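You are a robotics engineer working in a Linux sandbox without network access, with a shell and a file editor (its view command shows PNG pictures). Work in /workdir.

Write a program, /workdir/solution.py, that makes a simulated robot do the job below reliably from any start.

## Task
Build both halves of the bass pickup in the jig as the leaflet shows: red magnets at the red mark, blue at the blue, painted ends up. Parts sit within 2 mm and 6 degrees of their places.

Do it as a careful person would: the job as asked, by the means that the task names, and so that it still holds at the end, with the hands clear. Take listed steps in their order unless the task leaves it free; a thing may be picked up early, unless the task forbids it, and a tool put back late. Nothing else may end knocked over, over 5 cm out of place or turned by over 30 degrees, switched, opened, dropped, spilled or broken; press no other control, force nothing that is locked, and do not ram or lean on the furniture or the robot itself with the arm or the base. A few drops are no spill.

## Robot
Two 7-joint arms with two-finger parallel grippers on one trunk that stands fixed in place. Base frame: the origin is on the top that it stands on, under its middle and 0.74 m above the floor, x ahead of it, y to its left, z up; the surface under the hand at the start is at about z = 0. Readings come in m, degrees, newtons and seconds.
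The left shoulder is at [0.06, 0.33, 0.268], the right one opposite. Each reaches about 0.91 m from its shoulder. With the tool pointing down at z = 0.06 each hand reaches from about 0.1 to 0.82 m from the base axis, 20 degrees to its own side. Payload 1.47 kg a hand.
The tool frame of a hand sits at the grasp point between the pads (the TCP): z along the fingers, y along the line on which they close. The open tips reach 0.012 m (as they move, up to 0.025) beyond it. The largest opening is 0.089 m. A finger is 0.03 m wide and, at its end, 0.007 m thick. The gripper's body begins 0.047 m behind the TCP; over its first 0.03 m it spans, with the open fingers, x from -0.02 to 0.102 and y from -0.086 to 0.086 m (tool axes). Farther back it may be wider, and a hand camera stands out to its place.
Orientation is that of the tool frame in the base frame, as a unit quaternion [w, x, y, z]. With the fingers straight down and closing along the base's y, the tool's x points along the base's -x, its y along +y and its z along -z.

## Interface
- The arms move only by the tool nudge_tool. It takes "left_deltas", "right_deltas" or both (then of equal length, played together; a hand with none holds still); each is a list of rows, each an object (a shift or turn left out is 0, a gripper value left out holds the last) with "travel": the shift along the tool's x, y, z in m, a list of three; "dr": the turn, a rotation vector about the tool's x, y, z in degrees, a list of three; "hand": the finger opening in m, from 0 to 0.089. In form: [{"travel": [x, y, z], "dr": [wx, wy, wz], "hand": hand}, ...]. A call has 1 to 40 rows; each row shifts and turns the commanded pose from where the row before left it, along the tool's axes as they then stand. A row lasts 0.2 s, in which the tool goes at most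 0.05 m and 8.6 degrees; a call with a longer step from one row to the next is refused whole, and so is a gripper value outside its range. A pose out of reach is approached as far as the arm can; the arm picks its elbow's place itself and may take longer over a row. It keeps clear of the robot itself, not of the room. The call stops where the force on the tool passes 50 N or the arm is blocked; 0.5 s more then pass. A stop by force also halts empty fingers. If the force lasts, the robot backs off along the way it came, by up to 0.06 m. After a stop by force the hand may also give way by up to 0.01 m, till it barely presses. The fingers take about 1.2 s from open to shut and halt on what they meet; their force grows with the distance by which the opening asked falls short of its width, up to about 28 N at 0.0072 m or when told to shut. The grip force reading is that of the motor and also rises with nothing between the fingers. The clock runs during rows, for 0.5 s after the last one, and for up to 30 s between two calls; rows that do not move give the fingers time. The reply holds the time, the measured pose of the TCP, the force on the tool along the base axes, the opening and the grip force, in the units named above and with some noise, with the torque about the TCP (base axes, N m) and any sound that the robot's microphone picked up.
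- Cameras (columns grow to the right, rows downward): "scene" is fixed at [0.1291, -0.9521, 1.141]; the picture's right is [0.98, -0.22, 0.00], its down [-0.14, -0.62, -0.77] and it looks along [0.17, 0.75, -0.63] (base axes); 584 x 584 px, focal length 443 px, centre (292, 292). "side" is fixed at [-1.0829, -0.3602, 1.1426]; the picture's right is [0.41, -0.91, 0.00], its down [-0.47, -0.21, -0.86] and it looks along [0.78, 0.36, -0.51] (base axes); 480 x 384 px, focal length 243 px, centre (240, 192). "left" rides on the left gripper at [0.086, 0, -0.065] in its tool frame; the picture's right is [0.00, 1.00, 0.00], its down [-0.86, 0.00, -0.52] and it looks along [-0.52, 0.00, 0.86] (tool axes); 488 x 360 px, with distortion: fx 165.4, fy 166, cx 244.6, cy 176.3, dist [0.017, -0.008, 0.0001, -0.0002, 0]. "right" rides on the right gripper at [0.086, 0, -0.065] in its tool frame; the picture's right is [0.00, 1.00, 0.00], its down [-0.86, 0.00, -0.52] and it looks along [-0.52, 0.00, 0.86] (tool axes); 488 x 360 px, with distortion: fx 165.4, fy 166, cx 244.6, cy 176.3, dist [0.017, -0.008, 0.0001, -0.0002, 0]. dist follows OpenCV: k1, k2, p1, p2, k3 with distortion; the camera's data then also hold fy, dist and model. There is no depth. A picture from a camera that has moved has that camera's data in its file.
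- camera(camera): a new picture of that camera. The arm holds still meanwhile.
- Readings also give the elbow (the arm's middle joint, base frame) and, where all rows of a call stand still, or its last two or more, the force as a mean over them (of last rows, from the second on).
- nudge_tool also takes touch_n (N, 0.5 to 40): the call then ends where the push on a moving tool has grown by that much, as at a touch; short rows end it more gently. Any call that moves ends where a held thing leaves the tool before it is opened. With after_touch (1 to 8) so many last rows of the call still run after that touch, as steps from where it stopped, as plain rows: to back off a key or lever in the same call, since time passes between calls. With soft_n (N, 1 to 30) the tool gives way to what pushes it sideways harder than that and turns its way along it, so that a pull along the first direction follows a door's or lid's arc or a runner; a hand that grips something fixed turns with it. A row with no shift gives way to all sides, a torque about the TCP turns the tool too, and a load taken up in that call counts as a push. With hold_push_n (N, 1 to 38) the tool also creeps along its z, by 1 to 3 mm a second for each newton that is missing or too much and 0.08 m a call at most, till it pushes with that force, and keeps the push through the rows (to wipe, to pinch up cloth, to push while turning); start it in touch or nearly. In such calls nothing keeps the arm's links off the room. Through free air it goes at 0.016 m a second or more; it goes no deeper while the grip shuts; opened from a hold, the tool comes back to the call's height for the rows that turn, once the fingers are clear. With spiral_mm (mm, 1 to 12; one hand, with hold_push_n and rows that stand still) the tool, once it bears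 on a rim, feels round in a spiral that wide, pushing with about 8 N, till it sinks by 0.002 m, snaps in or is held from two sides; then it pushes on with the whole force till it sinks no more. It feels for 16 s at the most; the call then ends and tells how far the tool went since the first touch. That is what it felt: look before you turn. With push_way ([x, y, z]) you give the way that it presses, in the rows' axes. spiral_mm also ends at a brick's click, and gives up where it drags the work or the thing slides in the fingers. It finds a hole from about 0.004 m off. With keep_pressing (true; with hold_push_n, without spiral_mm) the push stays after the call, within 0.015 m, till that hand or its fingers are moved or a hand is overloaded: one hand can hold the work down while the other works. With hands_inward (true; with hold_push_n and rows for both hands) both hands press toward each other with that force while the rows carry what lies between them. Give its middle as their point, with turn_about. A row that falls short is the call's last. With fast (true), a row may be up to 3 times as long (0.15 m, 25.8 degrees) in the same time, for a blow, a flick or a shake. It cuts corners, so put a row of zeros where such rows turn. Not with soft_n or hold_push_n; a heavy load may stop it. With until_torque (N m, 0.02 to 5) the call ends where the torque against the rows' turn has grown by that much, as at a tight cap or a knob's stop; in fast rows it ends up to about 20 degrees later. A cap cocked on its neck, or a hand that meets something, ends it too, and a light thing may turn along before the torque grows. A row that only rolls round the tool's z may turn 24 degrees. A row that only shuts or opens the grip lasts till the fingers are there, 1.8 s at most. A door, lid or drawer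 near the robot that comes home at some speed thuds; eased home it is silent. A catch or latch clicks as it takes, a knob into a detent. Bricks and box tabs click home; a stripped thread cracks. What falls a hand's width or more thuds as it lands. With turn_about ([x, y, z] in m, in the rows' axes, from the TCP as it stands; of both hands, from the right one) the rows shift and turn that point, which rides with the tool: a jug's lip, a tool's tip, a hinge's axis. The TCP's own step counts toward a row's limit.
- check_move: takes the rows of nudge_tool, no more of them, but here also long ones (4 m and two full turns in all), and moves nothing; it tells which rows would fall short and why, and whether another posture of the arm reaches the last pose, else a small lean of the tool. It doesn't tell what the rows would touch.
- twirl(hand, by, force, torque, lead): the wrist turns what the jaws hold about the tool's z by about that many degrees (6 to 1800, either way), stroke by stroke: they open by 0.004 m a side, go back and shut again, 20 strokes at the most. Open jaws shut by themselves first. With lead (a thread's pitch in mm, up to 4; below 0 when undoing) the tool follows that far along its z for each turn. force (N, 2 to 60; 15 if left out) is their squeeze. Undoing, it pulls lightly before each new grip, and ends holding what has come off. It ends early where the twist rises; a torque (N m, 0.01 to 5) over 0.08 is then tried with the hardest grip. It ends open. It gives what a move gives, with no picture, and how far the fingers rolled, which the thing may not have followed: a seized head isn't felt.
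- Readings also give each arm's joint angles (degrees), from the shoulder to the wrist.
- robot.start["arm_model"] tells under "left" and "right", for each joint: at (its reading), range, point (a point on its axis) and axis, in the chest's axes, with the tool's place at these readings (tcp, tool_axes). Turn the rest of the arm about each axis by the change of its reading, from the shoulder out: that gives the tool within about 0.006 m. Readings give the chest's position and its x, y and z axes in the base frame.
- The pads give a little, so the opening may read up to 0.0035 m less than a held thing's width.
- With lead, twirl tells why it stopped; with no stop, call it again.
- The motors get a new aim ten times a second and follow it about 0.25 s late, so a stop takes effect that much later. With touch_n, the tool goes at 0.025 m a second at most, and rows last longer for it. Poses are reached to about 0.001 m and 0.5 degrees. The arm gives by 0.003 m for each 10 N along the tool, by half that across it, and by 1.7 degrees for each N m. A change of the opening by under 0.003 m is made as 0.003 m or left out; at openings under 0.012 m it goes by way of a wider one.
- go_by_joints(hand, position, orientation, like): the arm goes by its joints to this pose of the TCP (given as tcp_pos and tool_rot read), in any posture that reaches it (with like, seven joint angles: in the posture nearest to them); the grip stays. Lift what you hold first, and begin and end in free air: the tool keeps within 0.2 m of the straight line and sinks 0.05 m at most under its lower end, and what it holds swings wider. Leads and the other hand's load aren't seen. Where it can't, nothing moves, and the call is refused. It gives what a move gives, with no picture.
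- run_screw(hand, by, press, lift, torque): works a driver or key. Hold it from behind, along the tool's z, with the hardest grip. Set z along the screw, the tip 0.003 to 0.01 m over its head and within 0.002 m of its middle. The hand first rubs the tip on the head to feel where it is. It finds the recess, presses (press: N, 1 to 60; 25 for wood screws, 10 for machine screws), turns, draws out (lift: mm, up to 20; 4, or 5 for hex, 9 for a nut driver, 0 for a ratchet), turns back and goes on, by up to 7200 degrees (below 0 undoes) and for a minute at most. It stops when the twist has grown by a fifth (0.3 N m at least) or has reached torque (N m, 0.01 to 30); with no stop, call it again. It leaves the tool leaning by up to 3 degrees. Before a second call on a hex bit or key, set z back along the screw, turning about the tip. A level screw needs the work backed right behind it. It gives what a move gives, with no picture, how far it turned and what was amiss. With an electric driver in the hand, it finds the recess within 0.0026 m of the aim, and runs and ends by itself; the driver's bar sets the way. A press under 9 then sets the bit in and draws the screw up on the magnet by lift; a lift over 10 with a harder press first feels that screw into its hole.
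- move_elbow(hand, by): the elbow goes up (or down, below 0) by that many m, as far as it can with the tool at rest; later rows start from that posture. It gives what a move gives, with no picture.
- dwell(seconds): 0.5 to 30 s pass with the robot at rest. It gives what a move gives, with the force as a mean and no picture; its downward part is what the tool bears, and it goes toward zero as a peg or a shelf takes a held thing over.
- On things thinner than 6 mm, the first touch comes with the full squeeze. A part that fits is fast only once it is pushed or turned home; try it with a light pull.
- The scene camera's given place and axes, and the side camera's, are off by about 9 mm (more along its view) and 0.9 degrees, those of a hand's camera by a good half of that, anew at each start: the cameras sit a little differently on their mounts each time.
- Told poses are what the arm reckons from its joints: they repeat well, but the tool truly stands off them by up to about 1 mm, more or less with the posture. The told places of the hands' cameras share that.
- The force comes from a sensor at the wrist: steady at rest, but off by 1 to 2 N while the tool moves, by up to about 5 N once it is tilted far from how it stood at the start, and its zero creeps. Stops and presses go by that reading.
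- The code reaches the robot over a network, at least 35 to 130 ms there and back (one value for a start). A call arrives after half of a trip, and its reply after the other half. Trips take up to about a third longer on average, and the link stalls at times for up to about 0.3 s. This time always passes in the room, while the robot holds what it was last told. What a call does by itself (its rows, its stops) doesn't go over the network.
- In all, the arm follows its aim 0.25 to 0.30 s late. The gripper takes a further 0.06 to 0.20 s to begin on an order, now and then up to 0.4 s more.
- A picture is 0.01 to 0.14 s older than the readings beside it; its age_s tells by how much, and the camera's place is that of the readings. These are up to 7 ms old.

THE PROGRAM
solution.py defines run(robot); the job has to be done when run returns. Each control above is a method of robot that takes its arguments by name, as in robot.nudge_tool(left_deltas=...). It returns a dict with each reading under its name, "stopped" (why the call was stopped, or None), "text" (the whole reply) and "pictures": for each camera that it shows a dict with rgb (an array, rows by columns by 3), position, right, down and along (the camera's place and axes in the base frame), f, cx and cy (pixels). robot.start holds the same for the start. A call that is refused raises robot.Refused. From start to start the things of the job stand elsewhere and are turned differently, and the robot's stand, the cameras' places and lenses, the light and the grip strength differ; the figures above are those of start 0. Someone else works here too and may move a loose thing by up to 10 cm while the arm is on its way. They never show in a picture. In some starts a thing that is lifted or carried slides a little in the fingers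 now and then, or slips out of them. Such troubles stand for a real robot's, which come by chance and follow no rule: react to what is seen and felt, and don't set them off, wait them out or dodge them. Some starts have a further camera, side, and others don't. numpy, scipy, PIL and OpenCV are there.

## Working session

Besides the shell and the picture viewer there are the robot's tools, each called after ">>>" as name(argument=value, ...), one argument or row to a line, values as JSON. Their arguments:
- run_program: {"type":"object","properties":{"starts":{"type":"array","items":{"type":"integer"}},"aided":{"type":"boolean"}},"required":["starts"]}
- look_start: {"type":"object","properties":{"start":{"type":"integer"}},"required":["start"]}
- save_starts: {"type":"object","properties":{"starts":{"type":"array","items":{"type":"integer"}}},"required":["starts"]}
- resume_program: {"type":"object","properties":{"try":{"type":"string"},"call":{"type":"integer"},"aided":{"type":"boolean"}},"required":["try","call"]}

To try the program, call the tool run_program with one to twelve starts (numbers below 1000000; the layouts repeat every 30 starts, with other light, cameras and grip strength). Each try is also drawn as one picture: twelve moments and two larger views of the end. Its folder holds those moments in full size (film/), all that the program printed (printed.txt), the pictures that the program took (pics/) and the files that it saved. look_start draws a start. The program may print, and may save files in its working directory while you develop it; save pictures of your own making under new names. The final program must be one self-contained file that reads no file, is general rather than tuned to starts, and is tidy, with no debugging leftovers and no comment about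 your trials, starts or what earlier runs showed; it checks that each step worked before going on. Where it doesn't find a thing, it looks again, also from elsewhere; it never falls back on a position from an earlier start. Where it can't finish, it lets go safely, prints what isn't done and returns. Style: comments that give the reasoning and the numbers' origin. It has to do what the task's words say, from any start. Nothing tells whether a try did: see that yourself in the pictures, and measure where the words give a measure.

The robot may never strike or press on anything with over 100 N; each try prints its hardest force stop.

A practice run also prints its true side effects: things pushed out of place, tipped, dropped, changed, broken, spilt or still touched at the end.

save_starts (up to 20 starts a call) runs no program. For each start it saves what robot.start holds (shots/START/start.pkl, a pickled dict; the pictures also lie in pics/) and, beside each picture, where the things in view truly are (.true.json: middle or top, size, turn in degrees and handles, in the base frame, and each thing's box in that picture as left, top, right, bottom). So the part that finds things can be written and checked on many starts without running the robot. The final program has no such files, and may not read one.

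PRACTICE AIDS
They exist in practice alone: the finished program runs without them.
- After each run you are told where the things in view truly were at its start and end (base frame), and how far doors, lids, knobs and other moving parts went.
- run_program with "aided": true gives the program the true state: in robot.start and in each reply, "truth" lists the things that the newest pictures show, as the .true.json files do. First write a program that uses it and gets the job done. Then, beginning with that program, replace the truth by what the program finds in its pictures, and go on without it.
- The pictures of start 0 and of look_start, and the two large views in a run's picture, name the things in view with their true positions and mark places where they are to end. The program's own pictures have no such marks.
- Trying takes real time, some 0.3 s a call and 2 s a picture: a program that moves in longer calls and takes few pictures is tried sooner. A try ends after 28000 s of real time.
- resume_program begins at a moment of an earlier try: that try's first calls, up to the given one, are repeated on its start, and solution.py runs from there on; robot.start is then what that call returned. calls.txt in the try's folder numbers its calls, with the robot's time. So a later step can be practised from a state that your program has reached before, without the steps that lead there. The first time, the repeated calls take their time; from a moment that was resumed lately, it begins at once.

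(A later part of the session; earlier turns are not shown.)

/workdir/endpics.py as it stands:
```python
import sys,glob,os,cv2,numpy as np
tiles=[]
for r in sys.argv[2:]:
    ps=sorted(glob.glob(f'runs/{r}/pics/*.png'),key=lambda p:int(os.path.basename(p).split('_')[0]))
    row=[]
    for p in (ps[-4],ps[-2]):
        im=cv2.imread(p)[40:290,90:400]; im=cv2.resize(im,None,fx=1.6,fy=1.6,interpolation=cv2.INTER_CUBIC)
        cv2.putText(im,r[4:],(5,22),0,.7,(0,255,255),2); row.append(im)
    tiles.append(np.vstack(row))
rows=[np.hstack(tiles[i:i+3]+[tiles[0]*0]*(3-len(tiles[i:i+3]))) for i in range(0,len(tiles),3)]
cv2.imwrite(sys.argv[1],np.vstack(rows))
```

View /workdir/v/end38a.png

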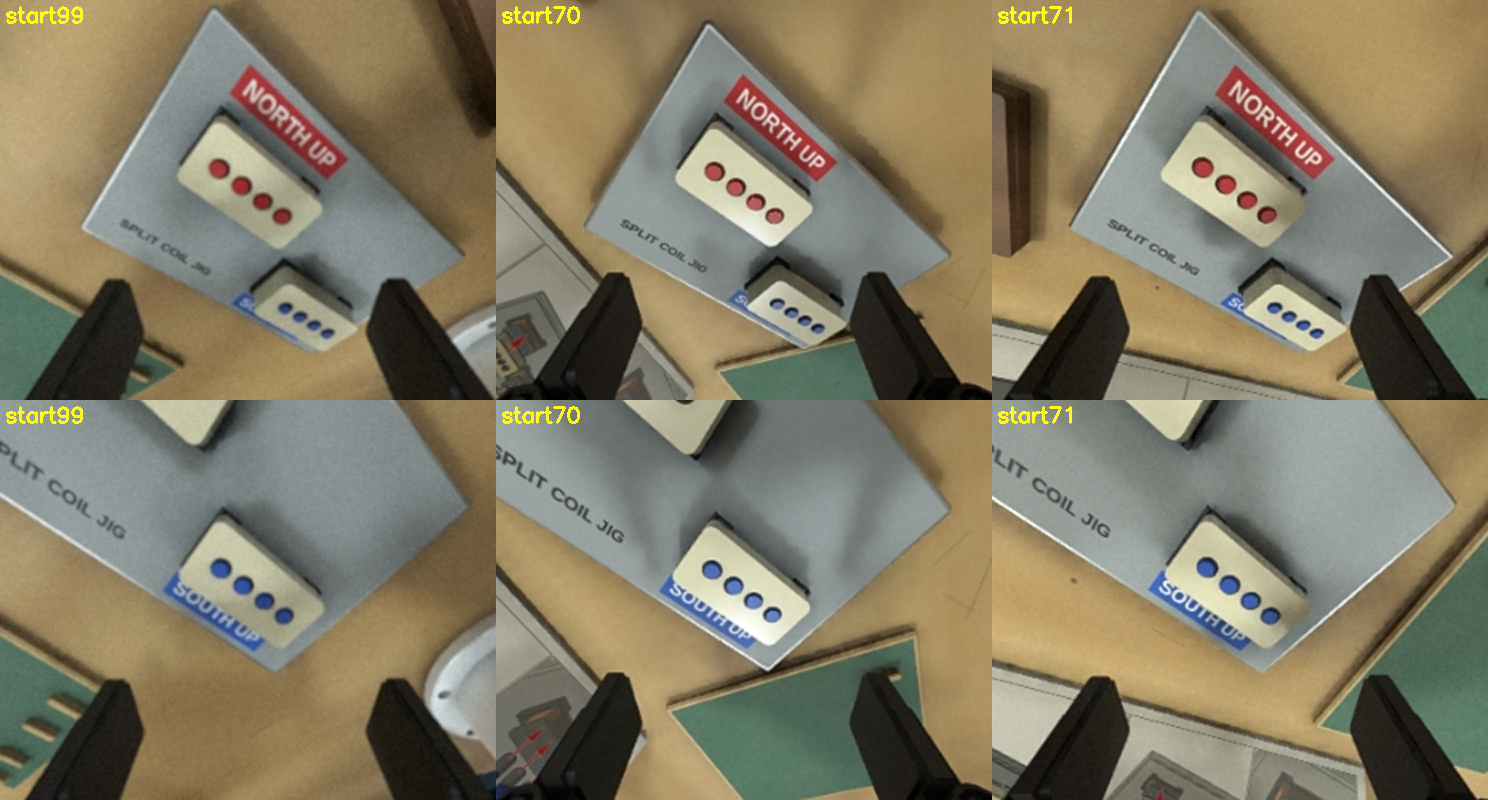

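View /workdir/v/end38b.png

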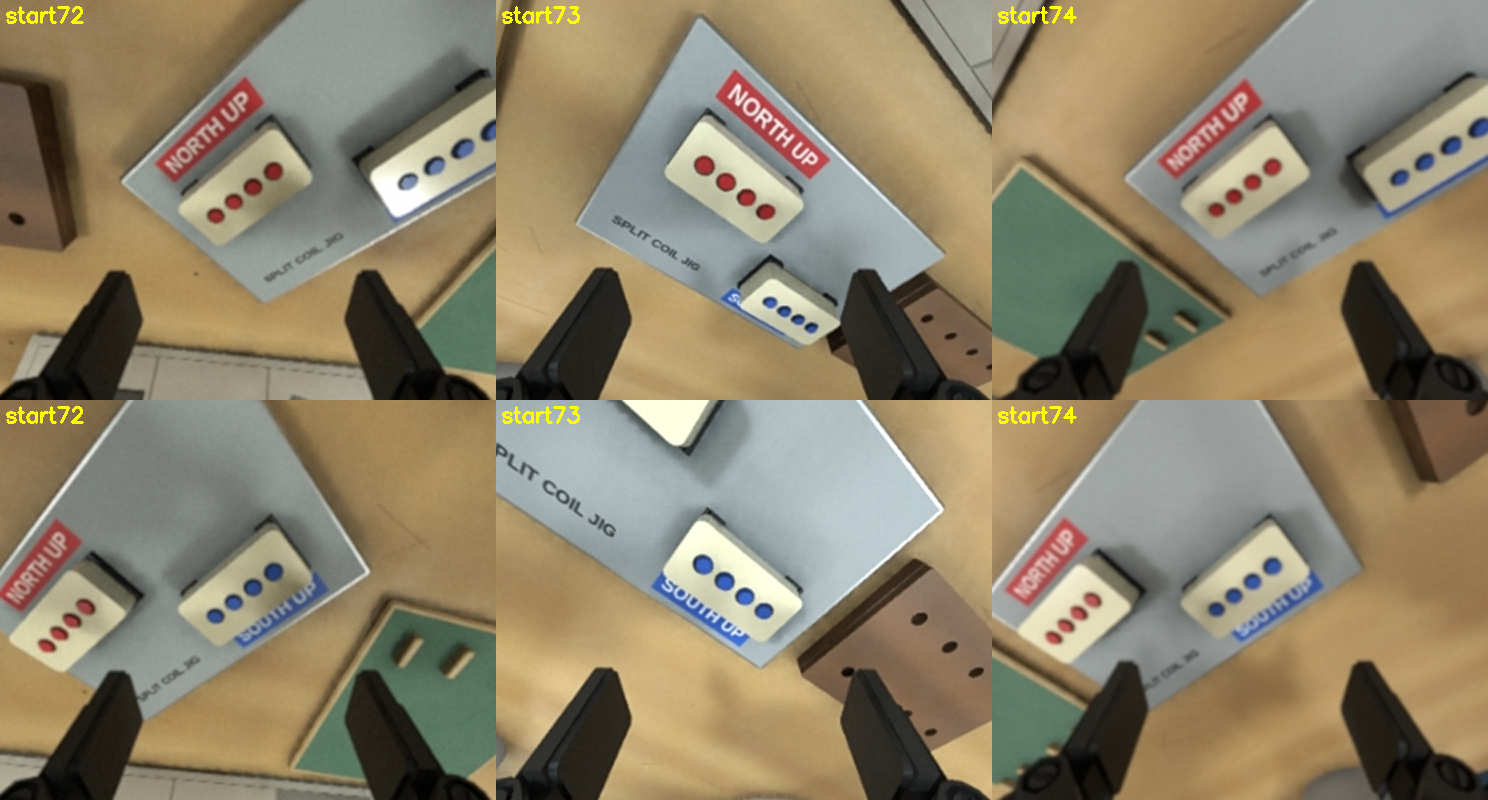

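>>> run_program(
  starts=[75,78,80,83,84,87],
)

```text
start 75: the program ran to its end; ended at 709 s after 656 calls; force stops 0; side effects: none; picture: runs/039_start75/film.png
truly, at the start (base frame, m): pickup jig middle [0.31, -0.04, 0.012], turned -90.0 degrees; brass base plate middle [0.259, 0.23, 0.017], turned -87.0 degrees; wound coil middle [0.325, 0.209, 0.016], turned 28.0 degrees; pickup cover middle [0.344, 0.294, 0.012], turned -50.0 degrees; north pole magnet middle [0.264, -0.16, 0.004], turned -147.0 degrees; north pole magnet middle [0.284, -0.234, 0.022], turned -90.0 degrees; north pole magnet middle [0.336, -0.266, 0.022], turned -90.0 degrees; north pole magnet middle [0.336, -0.298, 0.022], turned -90.0 degrees; brass base plate middle [0.259, 0.14, 0.017], turned -92.0 degrees; wound coil middle [0.328, 0.098, 0.016], turned 99.0 degrees; pickup cover middle [0.387, 0.14, 0.015], turned -96.0 degrees; south pole magnet middle [0.336, -0.202, 0.022], turned -90.0 degrees; south pole magnet middle [0.364, -0.241, 0.01], turned -20.0 degrees; south pole magnet middle [0.284, -0.266, 0.022], turned -90.0 degrees; south pole magnet middle [0.284, -0.33, 0.01], turned 117.0 degrees; coil board middle [0.325, 0.185, 0.008], turned -90.0 degrees
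truly, at the end (base frame, m): pickup jig middle [0.31, -0.04, 0.012], turned -90.0 degrees; brass base plate middle [0.288, -0.08, 0.019], turned -90.0 degrees; wound coil middle [0.288, -0.08, 0.028], turned 90.0 degrees; pickup cover middle [0.332, -0.001, 0.031], turned -90.0 degrees; north pole magnet middle [0.333, -0.018, 0.03], turned -53.0 degrees; north pole magnet middle [0.332, 0.006, 0.03], turned -47.0 degrees; north pole magnet middle [0.332, -0.007, 0.03], turned -122.0 degrees; wound coil middle [0.332, 0.0, 0.028], turned 90.0 degrees; pickup cover middle [0.287, -0.08, 0.031], turned -89.0 degrees; south pole magnet middle [0.288, -0.062, 0.03], turned -90.0 degrees; south pole magnet middle [0.288, -0.098, 0.03], turned 84.0 degrees; south pole magnet middle [0.288, -0.074, 0.03], turned -92.0 degrees; south pole magnet middle [0.288, -0.086, 0.03], turned 102.0 degrees
truly, parts that move: brown shipping carton back top flap turns from 90 (shut) to 0 (open) degrees: 0 at the start, 0 to 0 on the way, 0 at the end
a part has slipped out of the right hand; looking again
the left arm finds no way to [0.28 0.   0.11]; looking again
Both halves are built.

start 78: the program ran to its end; ended at 649 s after 642 calls; force stops 0; side effects: none; picture: runs/039_start78/film.png
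truly, at the start (base frame, m): pickup jig middle [0.272, -0.05, 0.012], turned 179.0 degrees; brass base plate middle [0.209, 0.18, 0.017], turned -87.0 degrees; wound coil middle [0.304, 0.293, 0.008], turned -143.0 degrees; pickup cover middle [0.199, 0.276, 0.007], turned 86.0 degrees; north pole magnet middle [0.233, -0.251, 0.022], turned -87.0 degrees; north pole magnet middle [0.234, -0.283, 0.022], turned -87.0 degrees; north pole magnet middle [0.288, -0.312, 0.022], turned -87.0 degrees; north pole magnet middle [0.289, -0.344, 0.022], turned -87.0 degrees; brass base plate middle [0.209, 0.09, 0.017], turned -92.0 degrees; wound coil middle [0.355, 0.214, 0.016], turned 175.0 degrees; pickup cover middle [0.337, 0.09, 0.015], turned -96.0 degrees; south pole magnet middle [0.285, -0.248, 0.022], turned -87.0 degrees; south pole magnet middle [0.286, -0.28, 0.022], turned -87.0 degrees; south pole magnet middle [0.237, -0.379, 0.01], turned -151.0 degrees; south pole magnet middle [0.238, -0.347, 0.022], turned -87.0 degrees; pickup leaflet middle [0.495, -0.077, 0.133], turned -90.0 degrees
truly, at the end (base frame, m): pickup jig middle [0.272, -0.05, 0.012], turned 179.0 degrees; brass base plate middle [0.232, -0.027, 0.019], turned -1.0 degrees; wound coil middle [0.311, -0.073, 0.028], turned 178.0 degrees; pickup cover middle [0.233, -0.027, 0.031], turned -1.0 degrees; north pole magnet middle [0.318, -0.073, 0.03], turned -77.0 degrees; north pole magnet middle [0.33, -0.074, 0.03], turned -60.0 degrees; north pole magnet middle [0.306, -0.073, 0.03], turned -54.0 degrees; north pole magnet middle [0.294, -0.073, 0.03], turned 0.0 degrees; brass base plate middle [0.311, -0.073, 0.019], turned 179.0 degrees; wound coil middle [0.232, -0.027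, 0.028], turned 179.0 degrees; pickup cover middle [0.311, -0.073, 0.031], turned 178.0 degrees; south pole magnet middle [0.251, -0.027, 0.03], turned -90.0 degrees; south pole magnet middle [0.239, -0.027, 0.03], turned -31.0 degrees; south pole magnet middle [0.214, -0.027, 0.03], turned -76.0 degrees; south pole magnet middle [0.226, -0.027, 0.03], turned -91.0 degrees
a part has slipped out of the right hand; looking again
Both halves are built.

start 80: the program ran to its end; ended at 734 s after 665 calls; force stops 0; side effects: none; picture: runs/039_start80/film.png
truly, at the start (base frame, m): pickup jig middle [0.26, -0.19, 0.012], turned -90.0 degrees; brass base plate middle [0.209, 0.08, 0.017], turned -87.0 degrees; wound coil middle [0.314, 0.101, 0.016], turned 55.0 degrees; pickup cover middle [0.25, 0.192, 0.007], turned 82.0 degrees; north pole magnet middle [0.332, -0.465, 0.004], turned 88.0 degrees; north pole magnet middle [0.286, -0.448, 0.022], turned -90.0 degrees; brass base plate middle [0.209, -0.01, 0.017], turned -92.0 degrees; wound coil middle [0.38, 0.111, 0.013], turned -84.0 degrees; pickup cover middle [0.337, -0.01, 0.015], turned -96.0 degrees; south pole magnet middle [0.314, -0.401, 0.01], turned 179.0 degrees; south pole magnet middle [0.286, -0.384, 0.022], turned -90.0 degrees; pickup leaflet middle [0.493, -0.169, 0.133], turned -90.0 degrees; blue tour t-shirt middle [0.291, -0.737, 0.046], its own corners (two of the hem, then the upper outer ends) [[0.334, -0.638, 0.002], [0.315, -0.67, 0.002], [0.252, -0.64, 0.031], [0.265, -0.641, 0.004]], the middle of its top edge [0.27, -0.795, 0.079], 12% lying open; coil board middle [0.275, 0.035, 0.008], turned -90.0 degrees; screw carton middle [0.635, 0.155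, 0.02], turned -96.0 degrees; power plug middle [0.417, 0.266, 0.009], turned -90.0 degrees
truly, at the end (base frame, m): pickup jig middle [0.26, -0.19, 0.012], turned -90.0 degrees; wound coil middle [0.282, -0.15, 0.028], turned 90.0 degrees; pickup cover middle [0.237, -0.23, 0.031], turned 91.0 degrees; north pole magnet middle [0.283, -0.156, 0.03], turned -165.0 degrees; north pole magnet middle [0.282, -0.143, 0.03], turned -150.0 degrees; north pole magnet middle [0.282, -0.167, 0.03], turned 70.0 degrees; north pole magnet middle [0.283, -0.131, 0.03], turned -106.0 degrees; brass base plate middle [0.282, -0.15, 0.019], turned -90.0 degrees; wound coil middle [0.238, -0.23, 0.028], turned -89.0 degrees; pickup cover middle [0.283, -0.149, 0.031], turned -90.0 degrees; south pole magnet middle [0.238, -0.248, 0.03], turned -93.0 degrees; south pole magnet middle [0.238, -0.212, 0.03], turned -104.0 degrees; south pole magnet middle [0.238, -0.236, 0.03], turned 75.0 degrees; south pole magnet middle [0.238, -0.224, 0.03], turned 16.0 degrees
truly, parts that move: brown shipping carton back wall turns from 90 (shut) to 0 (open) degrees: 178 at the start, 178 to 178 on the way, 178 at the end
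a part has slipped out of the right hand; looking again
Both halves are built.

start 83: the program ran to its end; ended at 1227 s after 1025 calls; force stops 1, the hardest at 50 N; side effects: none; picture: runs/039_start83/film.png
truly, at the start (base frame, m): pickup jig middle [0.215, -0.183, 0.012], turned -25.0 degrees; brass base plate middle [0.209, 0.08, 0.017], turned -87.0 degrees; wound coil middle [0.223, 0.18, 0.008], turned -24.0 degrees; pickup cover middle [0.306, 0.175, 0.007], turned 162.0 degrees; north pole magnet middle [0.234, -0.352, 0.022], turned -90.0 degrees; north pole magnet middle [0.234, -0.384, 0.022], turned -90.0 degrees; north pole magnet middle [0.286, -0.416, 0.022], turned -90.0 degrees; north pole magnet middle [0.313, -0.437, 0.01], turned 33.0 degrees; brass base plate middle [0.209, -0.01, 0.017], turned -92.0 degrees; wound coil middle [0.268, -0.039, 0.016], turned -131.0 degrees; pickup cover middle [0.337, -0.01, 0.015], turned -96.0 degrees; south pole magnet middle [0.314, -0.396, 0.01], turned -54.0 degrees; south pole magnet middle [0.266, -0.322, 0.01], turned -39.0 degrees; south pole magnet middle [0.251, -0.496, 0.004], turned -172.0 degrees; south pole magnet middle [0.234, -0.448, 0.022], turned -90.0 degrees; pickup leaflet middle [0.505, -0.185, 0.133], turned -88.0 degrees
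truly, at the end (base frame, m): pickup jig middle [0.215, -0.183, 0.012], turned -25.0 degrees; brass base plate middle [0.228, 0.08, 0.014], turned -90.0 degrees; wound coil middle [0.223, 0.18, 0.008], turned -24.0 degrees; pickup cover middle [0.306, 0.175, 0.007], turned 162.0 degrees; north pole magnet middle [0.234, -0.352, 0.022], turned -90.0 degrees; north pole magnet middle [0.234, -0.384, 0.022], turned -90.0 degrees; north pole magnet middle [0.286, -0.416, 0.022], turned -90.0 degrees; north pole magnet middle [0.313, -0.437, 0.01], turned 33.0 degrees; brass base plate middle [0.189, -0.146, 0.019], turned -25.0 degrees; wound coil middle [0.268, -0.039, 0.016], turned -131.0 degrees; pickup cover middle [0.337, -0.01, 0.015], turned -96.0 degrees; south pole magnet middle [0.314, -0.396, 0.01], turned -54.0 degrees; south pole magnet middle [0.251, -0.496, 0.004], turned -172.0 degrees; south pole magnet middle [0.234, -0.448, 0.022], turned -90.0 degrees
the fingers did not get hold of a plate; looking again
the fingers met something on their way to a plate; looking again
a plate is not where it was; looking again
a plate is not where it was; looking again
no hand can get at the part for a plate at the blue mark; looking again
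no hand can get at the part for a plate at the blue mark; looking again
no hand can get at the part for a plate at the blue mark; looking again
no hand can get at the part for a plate at the blue mark; looking again
no hand can get at the part for a plate at the blue mark; looking again
no hand can get at the part for a plate at the blue mark; looking again
a plate is not where it was; looking again
the fingers met something on their way to a plate; looking again
no hand can get at the part for a plate at the blue mark; looking again
no hand can get at the part for a plate at the blue mark; looking again
no hand can get at the part for a plate at the blue mark; looking again
no hand can get at the part for a plate at the blue mark; looking again
no hand can get at the part for a plate at the blue mark; looking again
no hand can get at the part for a plate at the blue mark; looking again
no hand can get at the part for a plate at the blue mark; looking again
no hand can get at the part for a plate at the blue mark; looking again
Not done: a plate at the blue mark; a coil at the red mark; a coil at the blue mark; a red magnet at the red mark; a red magnet at the red mark; a red magnet at the red mark; a red magnet at the red mark; a blue magnet at the blue mark; a blue magnet at the blue mark; a blue magnet at the blue mark; a blue magnet at the blue mark; a cover at the red mark; a cover at the blue mark

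start 84: the program ran to its end; ended at 545 s after 541 calls; force stops 0; side effects: none; picture: runs/039_start84/film.png
truly, at the start (base frame, m): pickup jig middle [0.337, -0.055, 0.012], turned 101.0 degrees; brass base plate middle [0.259, 0.23, 0.017], turned -87.0 degrees; wound coil middle [0.288, 0.345, 0.008], turned 25.0 degrees; pickup cover middle [0.387, 0.23, 0.015], turned -88.0 degrees; north pole magnet middle [0.284, -0.202, 0.022], turned -90.0 degrees; north pole magnet middle [0.252, -0.185, 0.01], turned 125.0 degrees; north pole magnet middle [0.336, -0.266, 0.022], turned -90.0 degrees; brass base plate middle [0.259, 0.14, 0.017], turned -92.0 degrees; wound coil middle [0.32, 0.098, 0.016], turned 42.0 degrees; pickup cover middle [0.387, 0.14, 0.015], turned -96.0 degrees; south pole magnet middle [0.336, -0.202, 0.022], turned -90.0 degrees; south pole magnet middle [0.336, -0.234, 0.022], turned -90.0 degrees; south pole magnet middle [0.254, -0.318, 0.01], turned -142.0 degrees; pickup leaflet middle [0.552, -0.066, 0.133], turned -95.0 degrees; coil board middle [0.325, 0.185, 0.008], turned -90.0 degrees; magnet stand middle [0.31, -0.25, 0.009], turned -90.0 degrees
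truly, at the end (base frame, m): pickup jig middle [0.337, -0.055, 0.012], turned 101.0 degrees; wound coil middle [0.324, -0.099, 0.028], turned 101.0 degrees; pickup cover middle [0.324, -0.099, 0.031], turned -78.0 degrees; north pole magnet middle [0.327, -0.117, 0.03], turned -78.0 degrees; north pole magnet middle [0.322, -0.093, 0.03], turned 57.0 degrees; north pole magnet middle [0.324, -0.105, 0.03], turned -73.0 degrees; north pole magnet middle [0.32, -0.082, 0.03], turned -96.0 degrees; brass base plate middle [0.324, -0.098, 0.019], turned -78.0 degrees; wound coil middle [0.351, -0.012, 0.028], turned 102.0 degrees; pickup cover middle [0.351, -0.012, 0.031], turned -78.0 degrees; south pole magnet middle [0.352, -0.017, 0.03], turned -94.0 degrees; south pole magnet middle [0.354, -0.029, 0.03], turned -93.0 degrees; south pole magnet middle [0.347, 0.006, 0.03], turned 154.0 degrees; south pole magnet middle [0.349, -0.006, 0.03], turned -94.0 degrees
Both halves are built.

start 87: the program ran to its end; ended at 1211 s after 1012 calls; force stops 0; side effects: none; picture: runs/039_start87/film.png
truly, at the start (base frame, m): pickup jig middle [0.302, -0.047, 0.012], turned 32.0 degrees; brass base plate middle [0.248, 0.236, 0.017], turned -85.0 degrees; wound coil middle [0.319, 0.281, 0.016], turned -133.0 degrees; pickup cover middle [0.379, 0.281, 0.015], turned -92.0 degrees; north pole magnet middle [0.284, -0.202, 0.022], turned -90.0 degrees; north pole magnet middle [0.284, -0.234, 0.022], turned -90.0 degrees; north pole magnet middle [0.344, -0.325, 0.01], turned 22.0 degrees; north pole magnet middle [0.336, -0.298, 0.022], turned -90.0 degrees; brass base plate middle [0.251, 0.146, 0.017], turned -90.0 degrees; wound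 coil middle [0.315, 0.148, 0.016], turned -83.0 degrees; pickup cover middle [0.379, 0.149, 0.015], turned -94.0 degrees; south pole magnet middle [0.336, -0.202, 0.022], turned -90.0 degrees; south pole magnet middle [0.366, -0.192, 0.01], turned 148.0 degrees; south pole magnet middle [0.267, -0.329, 0.01], turned -157.0 degrees; south pole magnet middle [0.284, -0.298, 0.022], turned -90.0 degrees; coil board middle [0.315, 0.193, 0.008], turned -88.0 degrees
truly, at the end (base frame, m): pickup jig middle [0.302, -0.047, 0.012], turned 32.0 degrees; brass base plate middle [0.348, -0.044, 0.019], turned -148.0 degrees; wound coil middle [0.257, -0.049, 0.028], turned -148.0 degrees; pickup cover middle [0.348, -0.045, 0.031], turned -148.0 degrees; north pole magnet middle [0.241, -0.059, 0.03], turned -87.0 degrees; north pole magnet middle [0.251, -0.052, 0.03], turned -87.0 degrees; north pole magnet middle [0.272, -0.04, 0.03], turned -53.0 degrees; north pole magnet middle [0.261, -0.046, 0.03], turned -88.0 degrees; wound coil middle [0.348, -0.045, 0.028], turned -148.0 degrees; pickup cover middle [0.257, -0.049, 0.031], turned -147.0 degrees; south pole magnet middle [0.333, -0.054, 0.03], turned -88.0 degrees; south pole magnet middle [0.353, -0.042, 0.03], turned -9.0 degrees; south pole magnet middle [0.364, -0.035, 0.03], turned 126.0 degrees; south pole magnet middle [0.343, -0.048, 0.03], turned -165.0 degrees
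a part has slipped out of the left hand; looking again
a plate at the red mark would not go in; looking again
the fingers met something on their way to a plate; looking again
a part has slipped out of the left hand; looking again
a plate at the red mark does not seem to sit right; looking again
a coil at the blue mark does not seem to sit right; looking again
Both halves are built.
```

```bash
cd /workdir && python3 endpics.py v/end39a.png 039_start75 039_start78 039_start80; python3 endpics.py v/end39b.png 039_start84 039_start87; sed -n 1,175p runs/039_start83/calls.txt | cut -c1-220
```

```text
1 3.8 s go_by_joints
2 3.9 s check_move
3 4.7 s nudge_tool
4 5.9 s go_by_joints
5 6.0 s check_move
6 6.8 s nudge_tool
7 6.8 s camera
8 7.9 s go_by_joints
9 8.0 s check_move
10 8.8 s nudge_tool
11 8.8 s camera
12 10.9 s go_by_joints
13 10.9 s check_move
14 12.5 s nudge_tool
15 12.6 s camera
16 14.1 s go_by_joints
17 14.2 s check_move
18 15.0 s nudge_tool
19 15.0 s camera
20 18.0 s go_by_joints
21 18.1 s check_move
22 18.9 s nudge_tool
23 21.9 s go_by_joints
24 21.9 s check_move
25 22.7 s nudge_tool
26 22.7 s camera
27 24.2 s go_by_joints
28 24.2 s check_move
29 25.0 s nudge_tool
30 25.1 s camera
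31 26.6 s go_by_joints
32 26.7 s check_move
33 27.5 s nudge_tool
34 27.5 s camera
35 29.5 s go_by_joints
36 29.5 s check_move
37 31.1 s nudge_tool
38 31.2 s camera
39 33.6 s go_by_joints
40 33.6 s check_move
41 34.4 s nudge_tool
42 34.5 s camera
43 34.5 s check_move
44 35.3 s nudge_tool
45 37.2 s go_by_joints
46 37.2 s check_move
47 38.0 s nudge_tool
48 38.1 s camera
49 38.2 s check_move
50 39.1 s nudge_tool
51 43.1 s go_by_joints
52 43.2 s check_move
53 44.0 s nudge_tool
54 44.0 s camera
55 44.5 s check_move
56 45.3 s nudge_tool
57 50.5 s go_by_joints
58 50.5 s check_move
59 51.3 s nudge_tool
60 54.2 s go_by_joints
61 55.2 s go_by_joints
62 56.3 s go_by_joints
63 57.8 s go_by_joints
64 59.9 s go_by_joints
65 62.1 s go_by_joints
66 62.1 s check_move
67 63.7 s nudge_tool
68 63.7 s camera
69 63.8 s check_move
70 64.6 s nudge_tool
71 67.2 s go_by_joints
72 67.2 s check_move
73 68.2 s nudge_tool
74 68.2 s camera
75 68.3 s check_move
76 69.2 s nudge_tool
77 71.9 s go_by_joints
78 71.9 s check_move
79 72.7 s nudge_tool
80 72.8 s camera
81 102.8 s check_move
82 103.6 s nudge_tool
83 105.9 s go_by_joints
84 106.0 s check_move
85 107.3 s nudge_tool
86 107.3 s camera
87 108.2 s nudge_tool
88 110.8 s nudge_tool
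89 112.2 s nudge_tool
90 113.2 s nudge_tool
91 113.2 s check_move
92 114.2 s nudge_tool
93 120.5 s go_by_joints
94 120.6 s check_move
95 121.6 s nudge_tool
96 123.2 s nudge_tool
97 123.2 s camera
98 124.3 s nudge_tool
99 126.1 s nudge_tool
100 126.9 s nudge_tool
101 126.9 s camera
102 127.9 s nudge_tool
103 129.1 s nudge_tool
104 130.3 s nudge_tool
105 132.0 s nudge_tool
106 132.8 s nudge_tool
107 132.8 s camera
108 133.9 s nudge_tool
109 136.1 s nudge_tool
110 136.6 s nudge_tool
111 137.4 s nudge_tool
112 139.0 s nudge_tool
113 140.0 s nudge_tool
114 140.0 s check_move
115 141.3 s nudge_tool
116 141.4 s camera
117 141.4 s check_move
118 142.4 s nudge_tool
119 142.5 s camera
120 142.7 s check_move
121 143.5 s nudge_tool
122 149.9 s go_by_joints
123 150.0 s check_move
124 150.8 s nudge_tool
125 150.8 s camera
126 151.6 s nudge_tool
127 154.2 s nudge_tool
128 156.0 s nudge_tool
129 157.4 s nudge_tool
130 157.4 s check_move
131 158.4 s nudge_tool
132 165.0 s go_by_joints
133 165.0 s check_move
134 166.6 s nudge_tool
135 166.6 s camera
136 167.9 s go_by_joints
137 167.9 s check_move
138 168.7 s nudge_tool
139 168.8 s camera
140 170.2 s go_by_joints
141 170.2 s check_move
142 171.1 s nudge_tool
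143 171.1 s camera
144 172.6 s go_by_joints
145 172.6 s check_move
146 173.4 s nudge_tool
147 173.5 s camera
148 176.5 s go_by_joints
149 176.6 s check_move
150 177.3 s nudge_tool
151 180.3 s go_by_joints
152 180.4 s check_move
153 181.2 s nudge_tool
154 181.2 s camera
155 182.7 s go_by_joints
156 182.7 s check_move
157 183.5 s nudge_tool
158 183.6 s camera
159 185.0 s go_by_joints
160 185.1 s check_move
161 185.9 s nudge_tool
162 185.9 s camera
163 187.9 s go_by_joints
164 187.9 s check_move
165 188.7 s nudge_tool
166 188.7 s camera
167 191.3 s go_by_joints
168 191.4 s check_move
169 192.2 s nudge_tool
170 192.2 s camera
171 192.3 s check_move
172 193.4 s nudge_tool
173 193.5 s camera
174 223.5 s check_move
175 224.5 s nudge_tool
```

View /workdir/v/end39a.png

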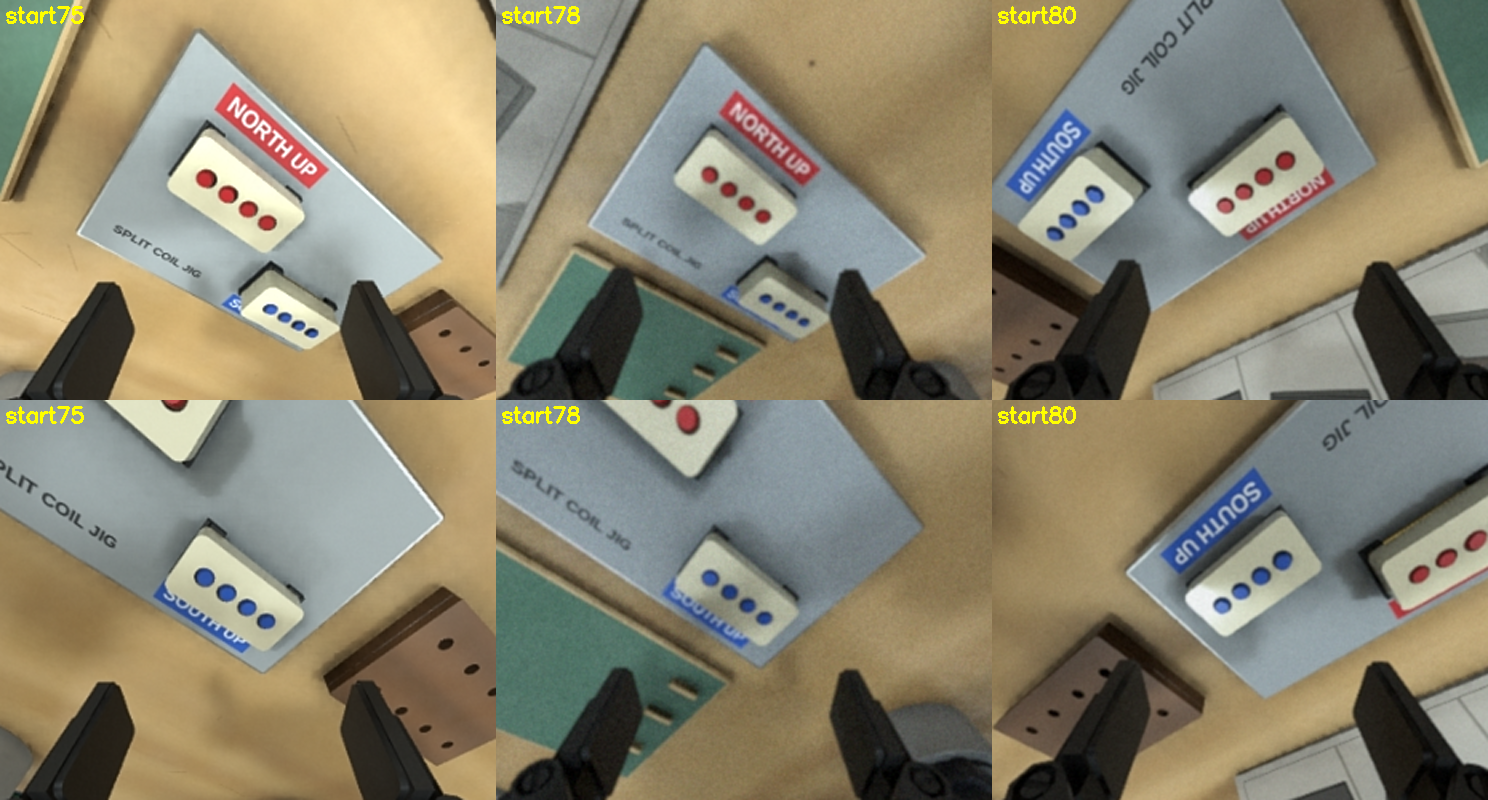

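View /workdir/v/end39b.png

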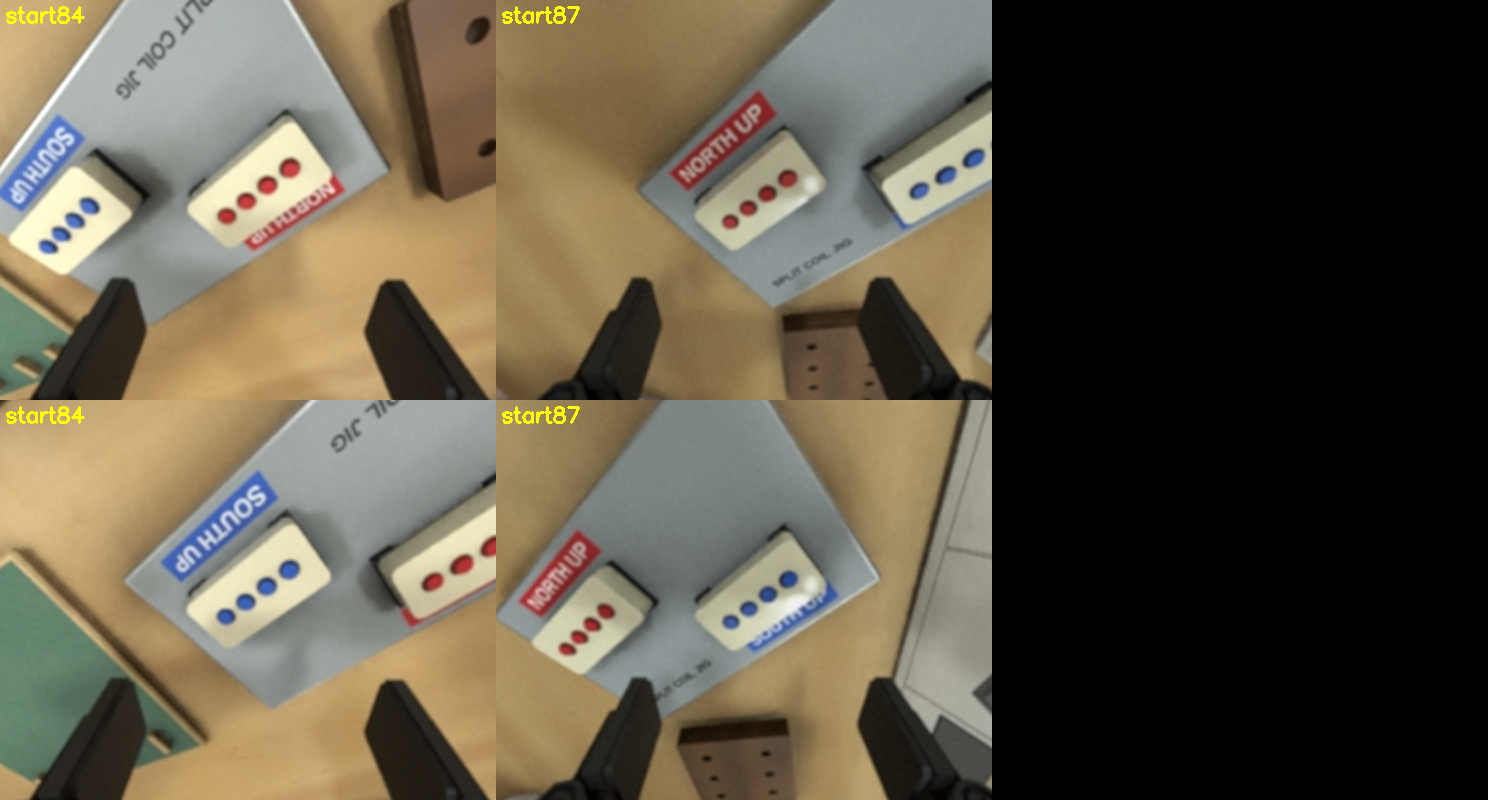

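```bash
cd /workdir && ls runs/039_start83/pics | grep png | sort -n | head -70 | tr '\n' ' '; grep -n camera runs/039_start83/calls.txt | awk '{print $1}' | cut -d: -f1 | head -70 | tr '\n' ' '; cat runs/039_start83/pics/$(ls runs/039_start83/pics | grep json | sort -n | sed -n 20p)
```

```text
000_left.png 000_right.png 000_scene.png 000_side.png 008_left.png 012_left.png 017_left.png 021_left.png 029_right.png 034_right.png 038_right.png 043_right.png 047_right.png 054_right.png 061_right.png 078_left.png 085_left.png 092_left.png 099_left.png 112_left.png 116_left.png 123_left.png 134_left.png 137_left.png 144_left.png 155_left.png 160_left.png 164_left.png 168_left.png 176_right.png 180_right.png 184_right.png 189_right.png 193_right.png 196_right.png 213_left.png 222_left.png 226_left.png 230_left.png 234_left.png 242_right.png 246_right.png 250_right.png 254_right.png 259_right.png 262_right.png 269_right.png 276_right.png 280_right.png 284_right.png 288_right.png 295_left.png 300_left.png 304_left.png 308_left.png 312_left.png 315_left.png 322_left.png 328_left.png 332_left.png 336_left.png 340_left.png 348_right.png 352_right.png 356_right.png 360_right.png 364_right.png 367_right.png 374_right.png 378_right.png 7 11 15 19 26 30 34 38 42 48 54 68 74 80 86 97 101 107 116 119 125 135 139 143 147 154 158 162 166 170 173 188 196 200 204 208 215 219 223 227 231 234 240 246 250 254 258 265 269 273 277 281 284 290 296 300 304 308 315 319 323 327 331 334 340 344 348 352 359 363 {"position": [0.1112, -0.11, 0.1188], "right": [0.4321, 0.9018, 0.003], "down": [0.7711, -0.3712, 0.5173], "along": [0.4676, -0.2212, -0.8558], "f": 165.4, "cx": 244.6, "cy": 176.3, "fy": 166.0, "dist": [0.017, -0.008, 0.0001, -0.0002, 0], "model": "radial", "age_s": 0.046}
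```

```bash
cd /workdir && cat > grid.py <<'E'
import sys,glob,cv2,numpy as np
r=sys.argv[2]; T=[]
for n in sys.argv[3:]:
    p=glob.glob(f'runs/{r}/pics/{int(n):03d}_*.png')[0]
    im=cv2.imread(p); cv2.putText(im,n,(5,22),0,.7,(0,255,255),2); T.append(im)
while len(T)%3: T.append(T[0]*0)
cv2.imwrite(sys.argv[1],np.vstack([np.hstack(T[i:i+3]) for i in range(0,len(T),3)]))
E
python3 grid.py v/g.png 039_start83 12 99 112 116 123 144 164 213 230
```

```text
(no output)
```

View /workdir/v/g.png

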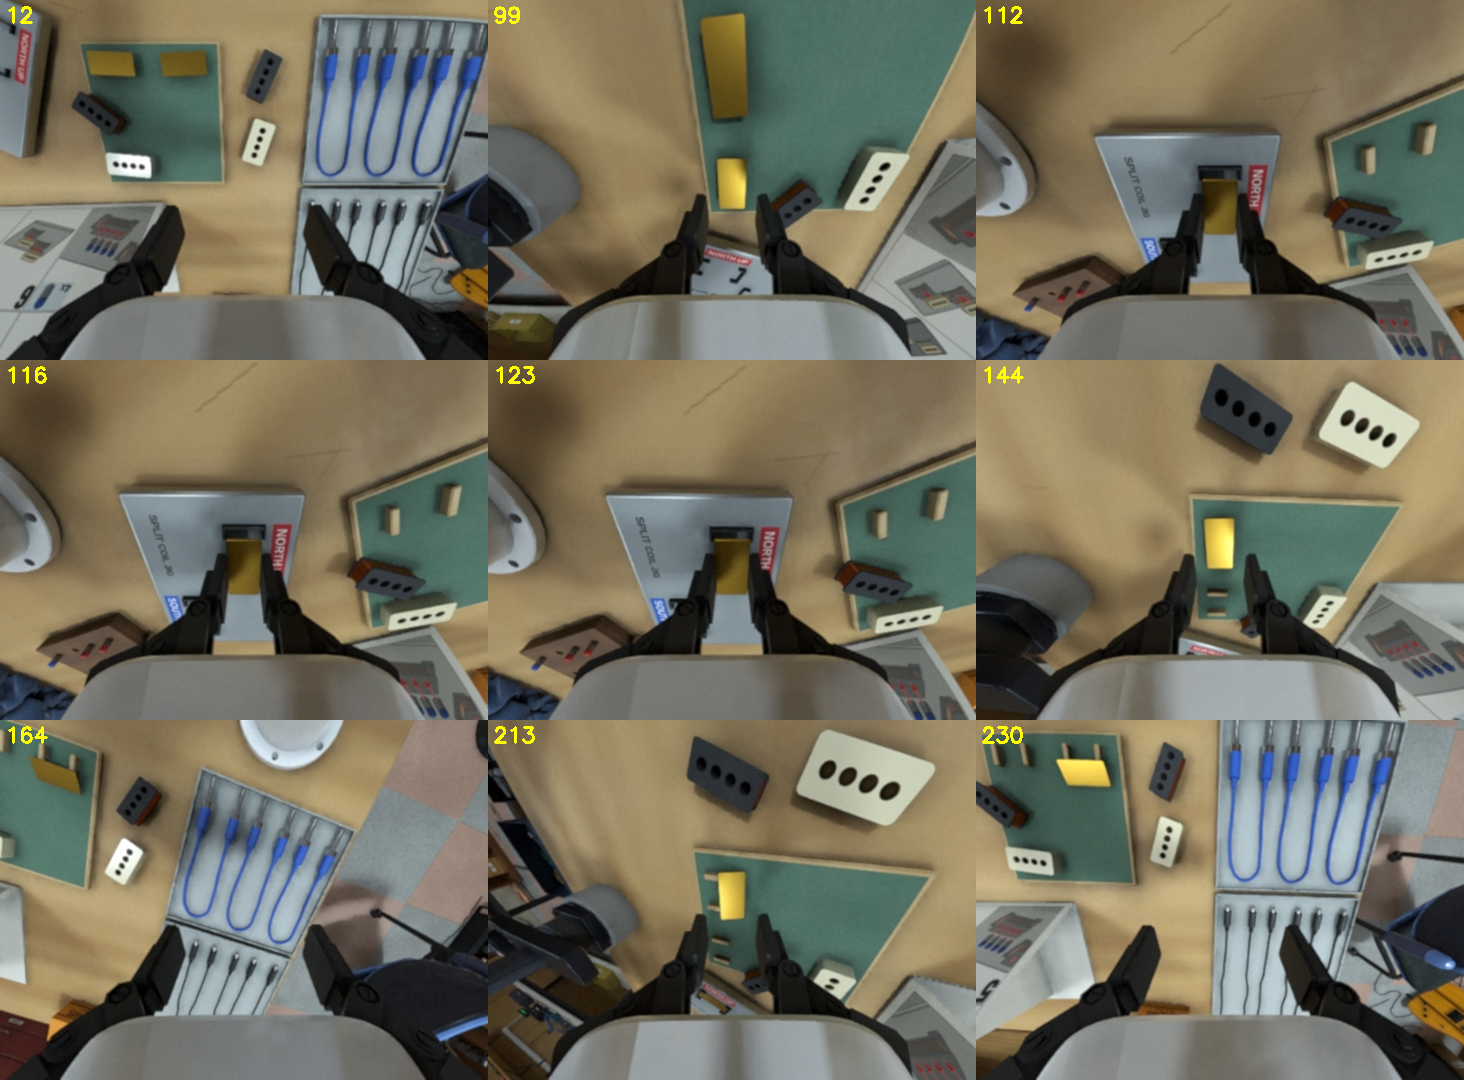

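```bash
cd /workdir && cp -r src src_bak_v1 && cat src/dev3.py && cat lg.sh && cat vt2.py
```

```text
# ---- development wrapper
import pickle, time, sys, traceback
LOG=[]; _T0=time.time(); _F=open('dbg.txt','w')
def dbg(*a): print(*a,file=_F,flush=True)
def mm(v): return np.round(np.asarray(v)*1000,1).tolist()
def ps(P): return '%s yaw %.1f tilt %.1f'%(mm(P.p),P.yaw,P.tilt)+(' m %.2f s %.2f'%(P.match,getattr(P,'seen',-1)) if hasattr(P,'match') else '')
_NAMES={'coil on edge':'wound','cover on edge':'pickup cover','upturned cover':'pickup cover','plate':'plate','coil':'wound','cover':'cover','red':'north','blue':'south','jig':'jig'}
_S={'truth':None,'job':None}
def tr(kind,pose):
    T=[t for t in _S['truth'] or [] if _NAMES[kind] in t['name']]
    if not T: return ''
    c=pose([0,0,-SIZE[kind][2]/2]); t=min(T,key=lambda t:np.linalg.norm(t['centre']-c))
    return 'TRUE d %s yaw %s tilt %s'%(mm(c-t['centre']),t['yaw'],t['tilt'])
def _look(self):
    o=self.robot.camera(camera=self.side); v=View(o['pictures'][self.side],self); _S['truth']=o.get('truth')
    j=_S['job']; tag=sys._getframe(1).f_code.co_name
    if tag=='look_twice': tag=sys._getframe(2).f_code.co_name
    rep={k:x for k,x in self.reply.items() if k not in('pictures','truth','arm_model')}
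    st=dict(mount=self.mount.copy(),eye=self.eye,jig=j.bench.jig and (j.bench.jig.p,j.bench.jig.R),load=j.load and (j.load.kind,j.grip.held.p,j.grip.held.R),
            coils={k:(c.p,c.R) for k,c in j.bench.coils.items()},filled=[s.filled for s in j.bench.slots])
    o=dict(o); o['state']=st; LOG.append((tag,self.side,rep,o)); dbg('  look #%d %s t %.0f'%(len(LOG)-1,tag,self.reply['clock'])); return v
Arm.look=_look
def _wrap(cls,name,after):
    f=getattr(cls,name)
    def g(self,*a,**k):
        try: r=f(self,*a,**k)
        except Setback as e:
            if cls is Job: dbg('  !!',name,e)
            raise
        after(self,r,*a,**k); return r
    setattr(cls,name,g)
def _rel(s): return 'p %s f %s w %.1f'%(mm(s.pose.p),s.force.tolist(),s.opening*1000)
_wrap(Arm,'settle',lambda s,r,goal:dbg('    settle miss',mm((goal.inv()@s.pose).p),'%.2f'%(goal.inv()@s.pose).yaw))
_wrap(Arm,'feel',lambda s,r,pose,*a,**k:dbg('    feel',r,'short',mm((pose.inv()@s.pose).p),_rel(s)))
_wrap(Arm,'grip',lambda s,r,*a:dbg('    grip',_rel(s)))
_go=Arm.go
def _g(s,goal,*a,**k):
    try: _go(s,goal,*a,**k)
    except OutOfReach as e: dbg('    OOR',e,ps(goal),s.joints.round().tolist()); raise
Arm.go=_g
_wrap(Arm,'swing',lambda s,r,p,j:dbg('    POSTURE',s.side,j.round().tolist(),s.joints.round().tolist()) if abs(j-s.joints).max()>8 else None)
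_wrap(Job,'sight_jig',lambda s,r,v:dbg('    jig',ps(r)))
_wrap(Job,'sight_coil',lambda s,r,v,j,h:dbg('    coil',h,mm(s.bench.coils[h].p-NEST[h]),'%.2f'%s.bench.coils[h].yaw,'m %.2f s %.2f'%(_S['fit'].match,_S['fit'].seen)))
_wrap(Job,'sight_part',lambda s,r,v,t:dbg('    part',ps(t.pose),tr(t.kind,t.pose)))
_wrap(Job,'sight_offer',lambda s,r,v,t:dbg('    offer',r.kind,ps(r.pose),'moved',ps(t.pose.inv()@r.pose)))
_wrap(Job,'sight_load',lambda s,r,v,d:dbg('    load',ps(r),'m %.2f'%_S['fit'].match,'blind',tr(s.load.kind,v.tool@s.grip.held)))
_wrap(Job,'try_in',lambda s,r,sl,sp,a:dbg('    TRY',sl.kind,a,r))
_wrap(Job,'close_on',lambda s,r,a,t,g:dbg('    held',ps(r.held)))
_wrap(Job,'calibrate',lambda s,r,a,_:dbg('  cal',a.side,mm(a.mount[:3]),np.degrees(a.mount[3:]).round(2),ps(s.bench.jig)))
_wrap(Job,'take_stock',lambda s,r:[dbg('  loose',t.kind,ps(t.pose)) for t in s.bench.loose])
_wrap(Job,'is_seated',lambda s,r,v,j,sl:dbg('    seated',sl,r,'off',ps((j@s.bench.place_of(sl)).inv()@_S['seat']),'m %.2f s %.2f'%(_S['seat'].match,_S['seat'].seen),tr(sl.kind,_S['seat'])))
_wrap(Bench,'best_plan',lambda s,r,sl,b:dbg('PLAN',sl,'ASIDE' if r[1] is None else '',r[0].arm.side,r[0].thing.kind,'cost %.1f drawback %.1f'%(r[0].cost,r[0].grip.drawback),ps(r[0].pose),'real %.0f'%(time.time()-_T0)))
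for _n in('hand_over','seat','put_aside','take','audit','recover'): _wrap(Job,_n,lambda s,r,*a,_n=_n:dbg('  done',_n))
_fit=fit
def fit(*a,**k):
    r=_fit(*a,**k); _S['fit']=r
    if sys._getframe(1).f_code.co_name=='is_seated': _S['seat']=r
    return r
_bf=best_fit
def best_fit(*a,**k):
    r=_bf(*a,**k)
    if sys._getframe(1).f_code.co_name=='is_seated': _S['seat']=r
    return r
_init=Job.__init__
class _P:
    def __init__(s,r): s.r=r
    def __getattr__(s,n):
        f=getattr(s.r,n)
        if n not in('go_by_joints','move_elbow','nudge_tool'): return f
        def g(**k):
            try: o=f(**k)
            except s.r.Refused as e: dbg('    REFUSED',n,str(e)[:300]); raise
            if o['stopped'] and 'changed by as much' not in o['stopped']: dbg('    STOP',o['stopped'][:200],'t',o['clock'])
            return o
        return g
def _i(s,r): _init(s,_P(r)); _S['job']=s
Job.__init__=_i
_run=run
def run(robot):
    try: _run(robot)
    except Exception: dbg(traceback.format_exc()); print(traceback.format_exc())
    pickle.dump(LOG,open('log.pkl','wb')); dbg('END real %.0f'%(time.time()-_T0))
#!/bin/bash
# compact log
grep -v "look #\|    jig\|    coil \|  done\|  loose" runs/$1/dbg.txt | sed 's/ at the red mark/@R/;s/ at the blue mark/@B/;s/yaw /y/g;s/tilt /t/g;s/, /,/g;s/  */ /g' | cut -c1-${2:-150}
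from vt import *
import sys,time
G=load(['a_head','b_arm','c_view','d_find','e_plan','f_job']); globals().update(G)
def ps(P): return '%s yaw %.1f tilt %.1f'%((P.p*1000).round(1).tolist(),P.yaw,P.tilt)+(' m %.2f s %.2f'%(P.match,getattr(P,'seen',-1)) if hasattr(P,'match') else '')
def logviews(run):
    out=[]
    for i,(tag,side,rep,o) in enumerate(pickle.load(open(f'runs/{run}/log.pkl','rb'))):
        a=FA(side); st=o['state']; a.mount=st['mount']; a.eye=st['eye']; Arm.read(a,rep)
        v=View(o['pictures'][side],a); v.tag=tag; v.truth=o.get('truth'); v.st=st; v.i=i; v.run=run
        v.jig=st['jig'] and Pose(*st['jig']); v.kind=st['load'] and st['load'][0]; v.held=st['load'] and Pose(*st['load'][1:])
        v.coils={k:Pose(*c) for k,c in st['coils'].items()}
        out.append(v)
    return out
def crop(v,point,r=30,k=6,items=(),gain=1):
    u=v.project(np.array(point)).round().astype(int); u=np.clip(u,r,[488-r,360-r])
    im=draw(v,items,k,(u[0]-r,u[1]-r,u[0]+r,u[1]+r),gain)
    cv2.putText(im,'%s#%d'%(v.run[3:],v.i),(3,14),0,.45,(0,255,255),1); return im
def grid(ims,name,n=4,size=320):
    ims=[cv2.resize(i,(size,size)) for i in ims]
    while len(ims)%n: ims.append(np.zeros_like(ims[0]))
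    cv2.imwrite(f'v/{name}.png',np.vstack([np.hstack(ims[i:i+n]) for i in range(0,len(ims),n)]))
```

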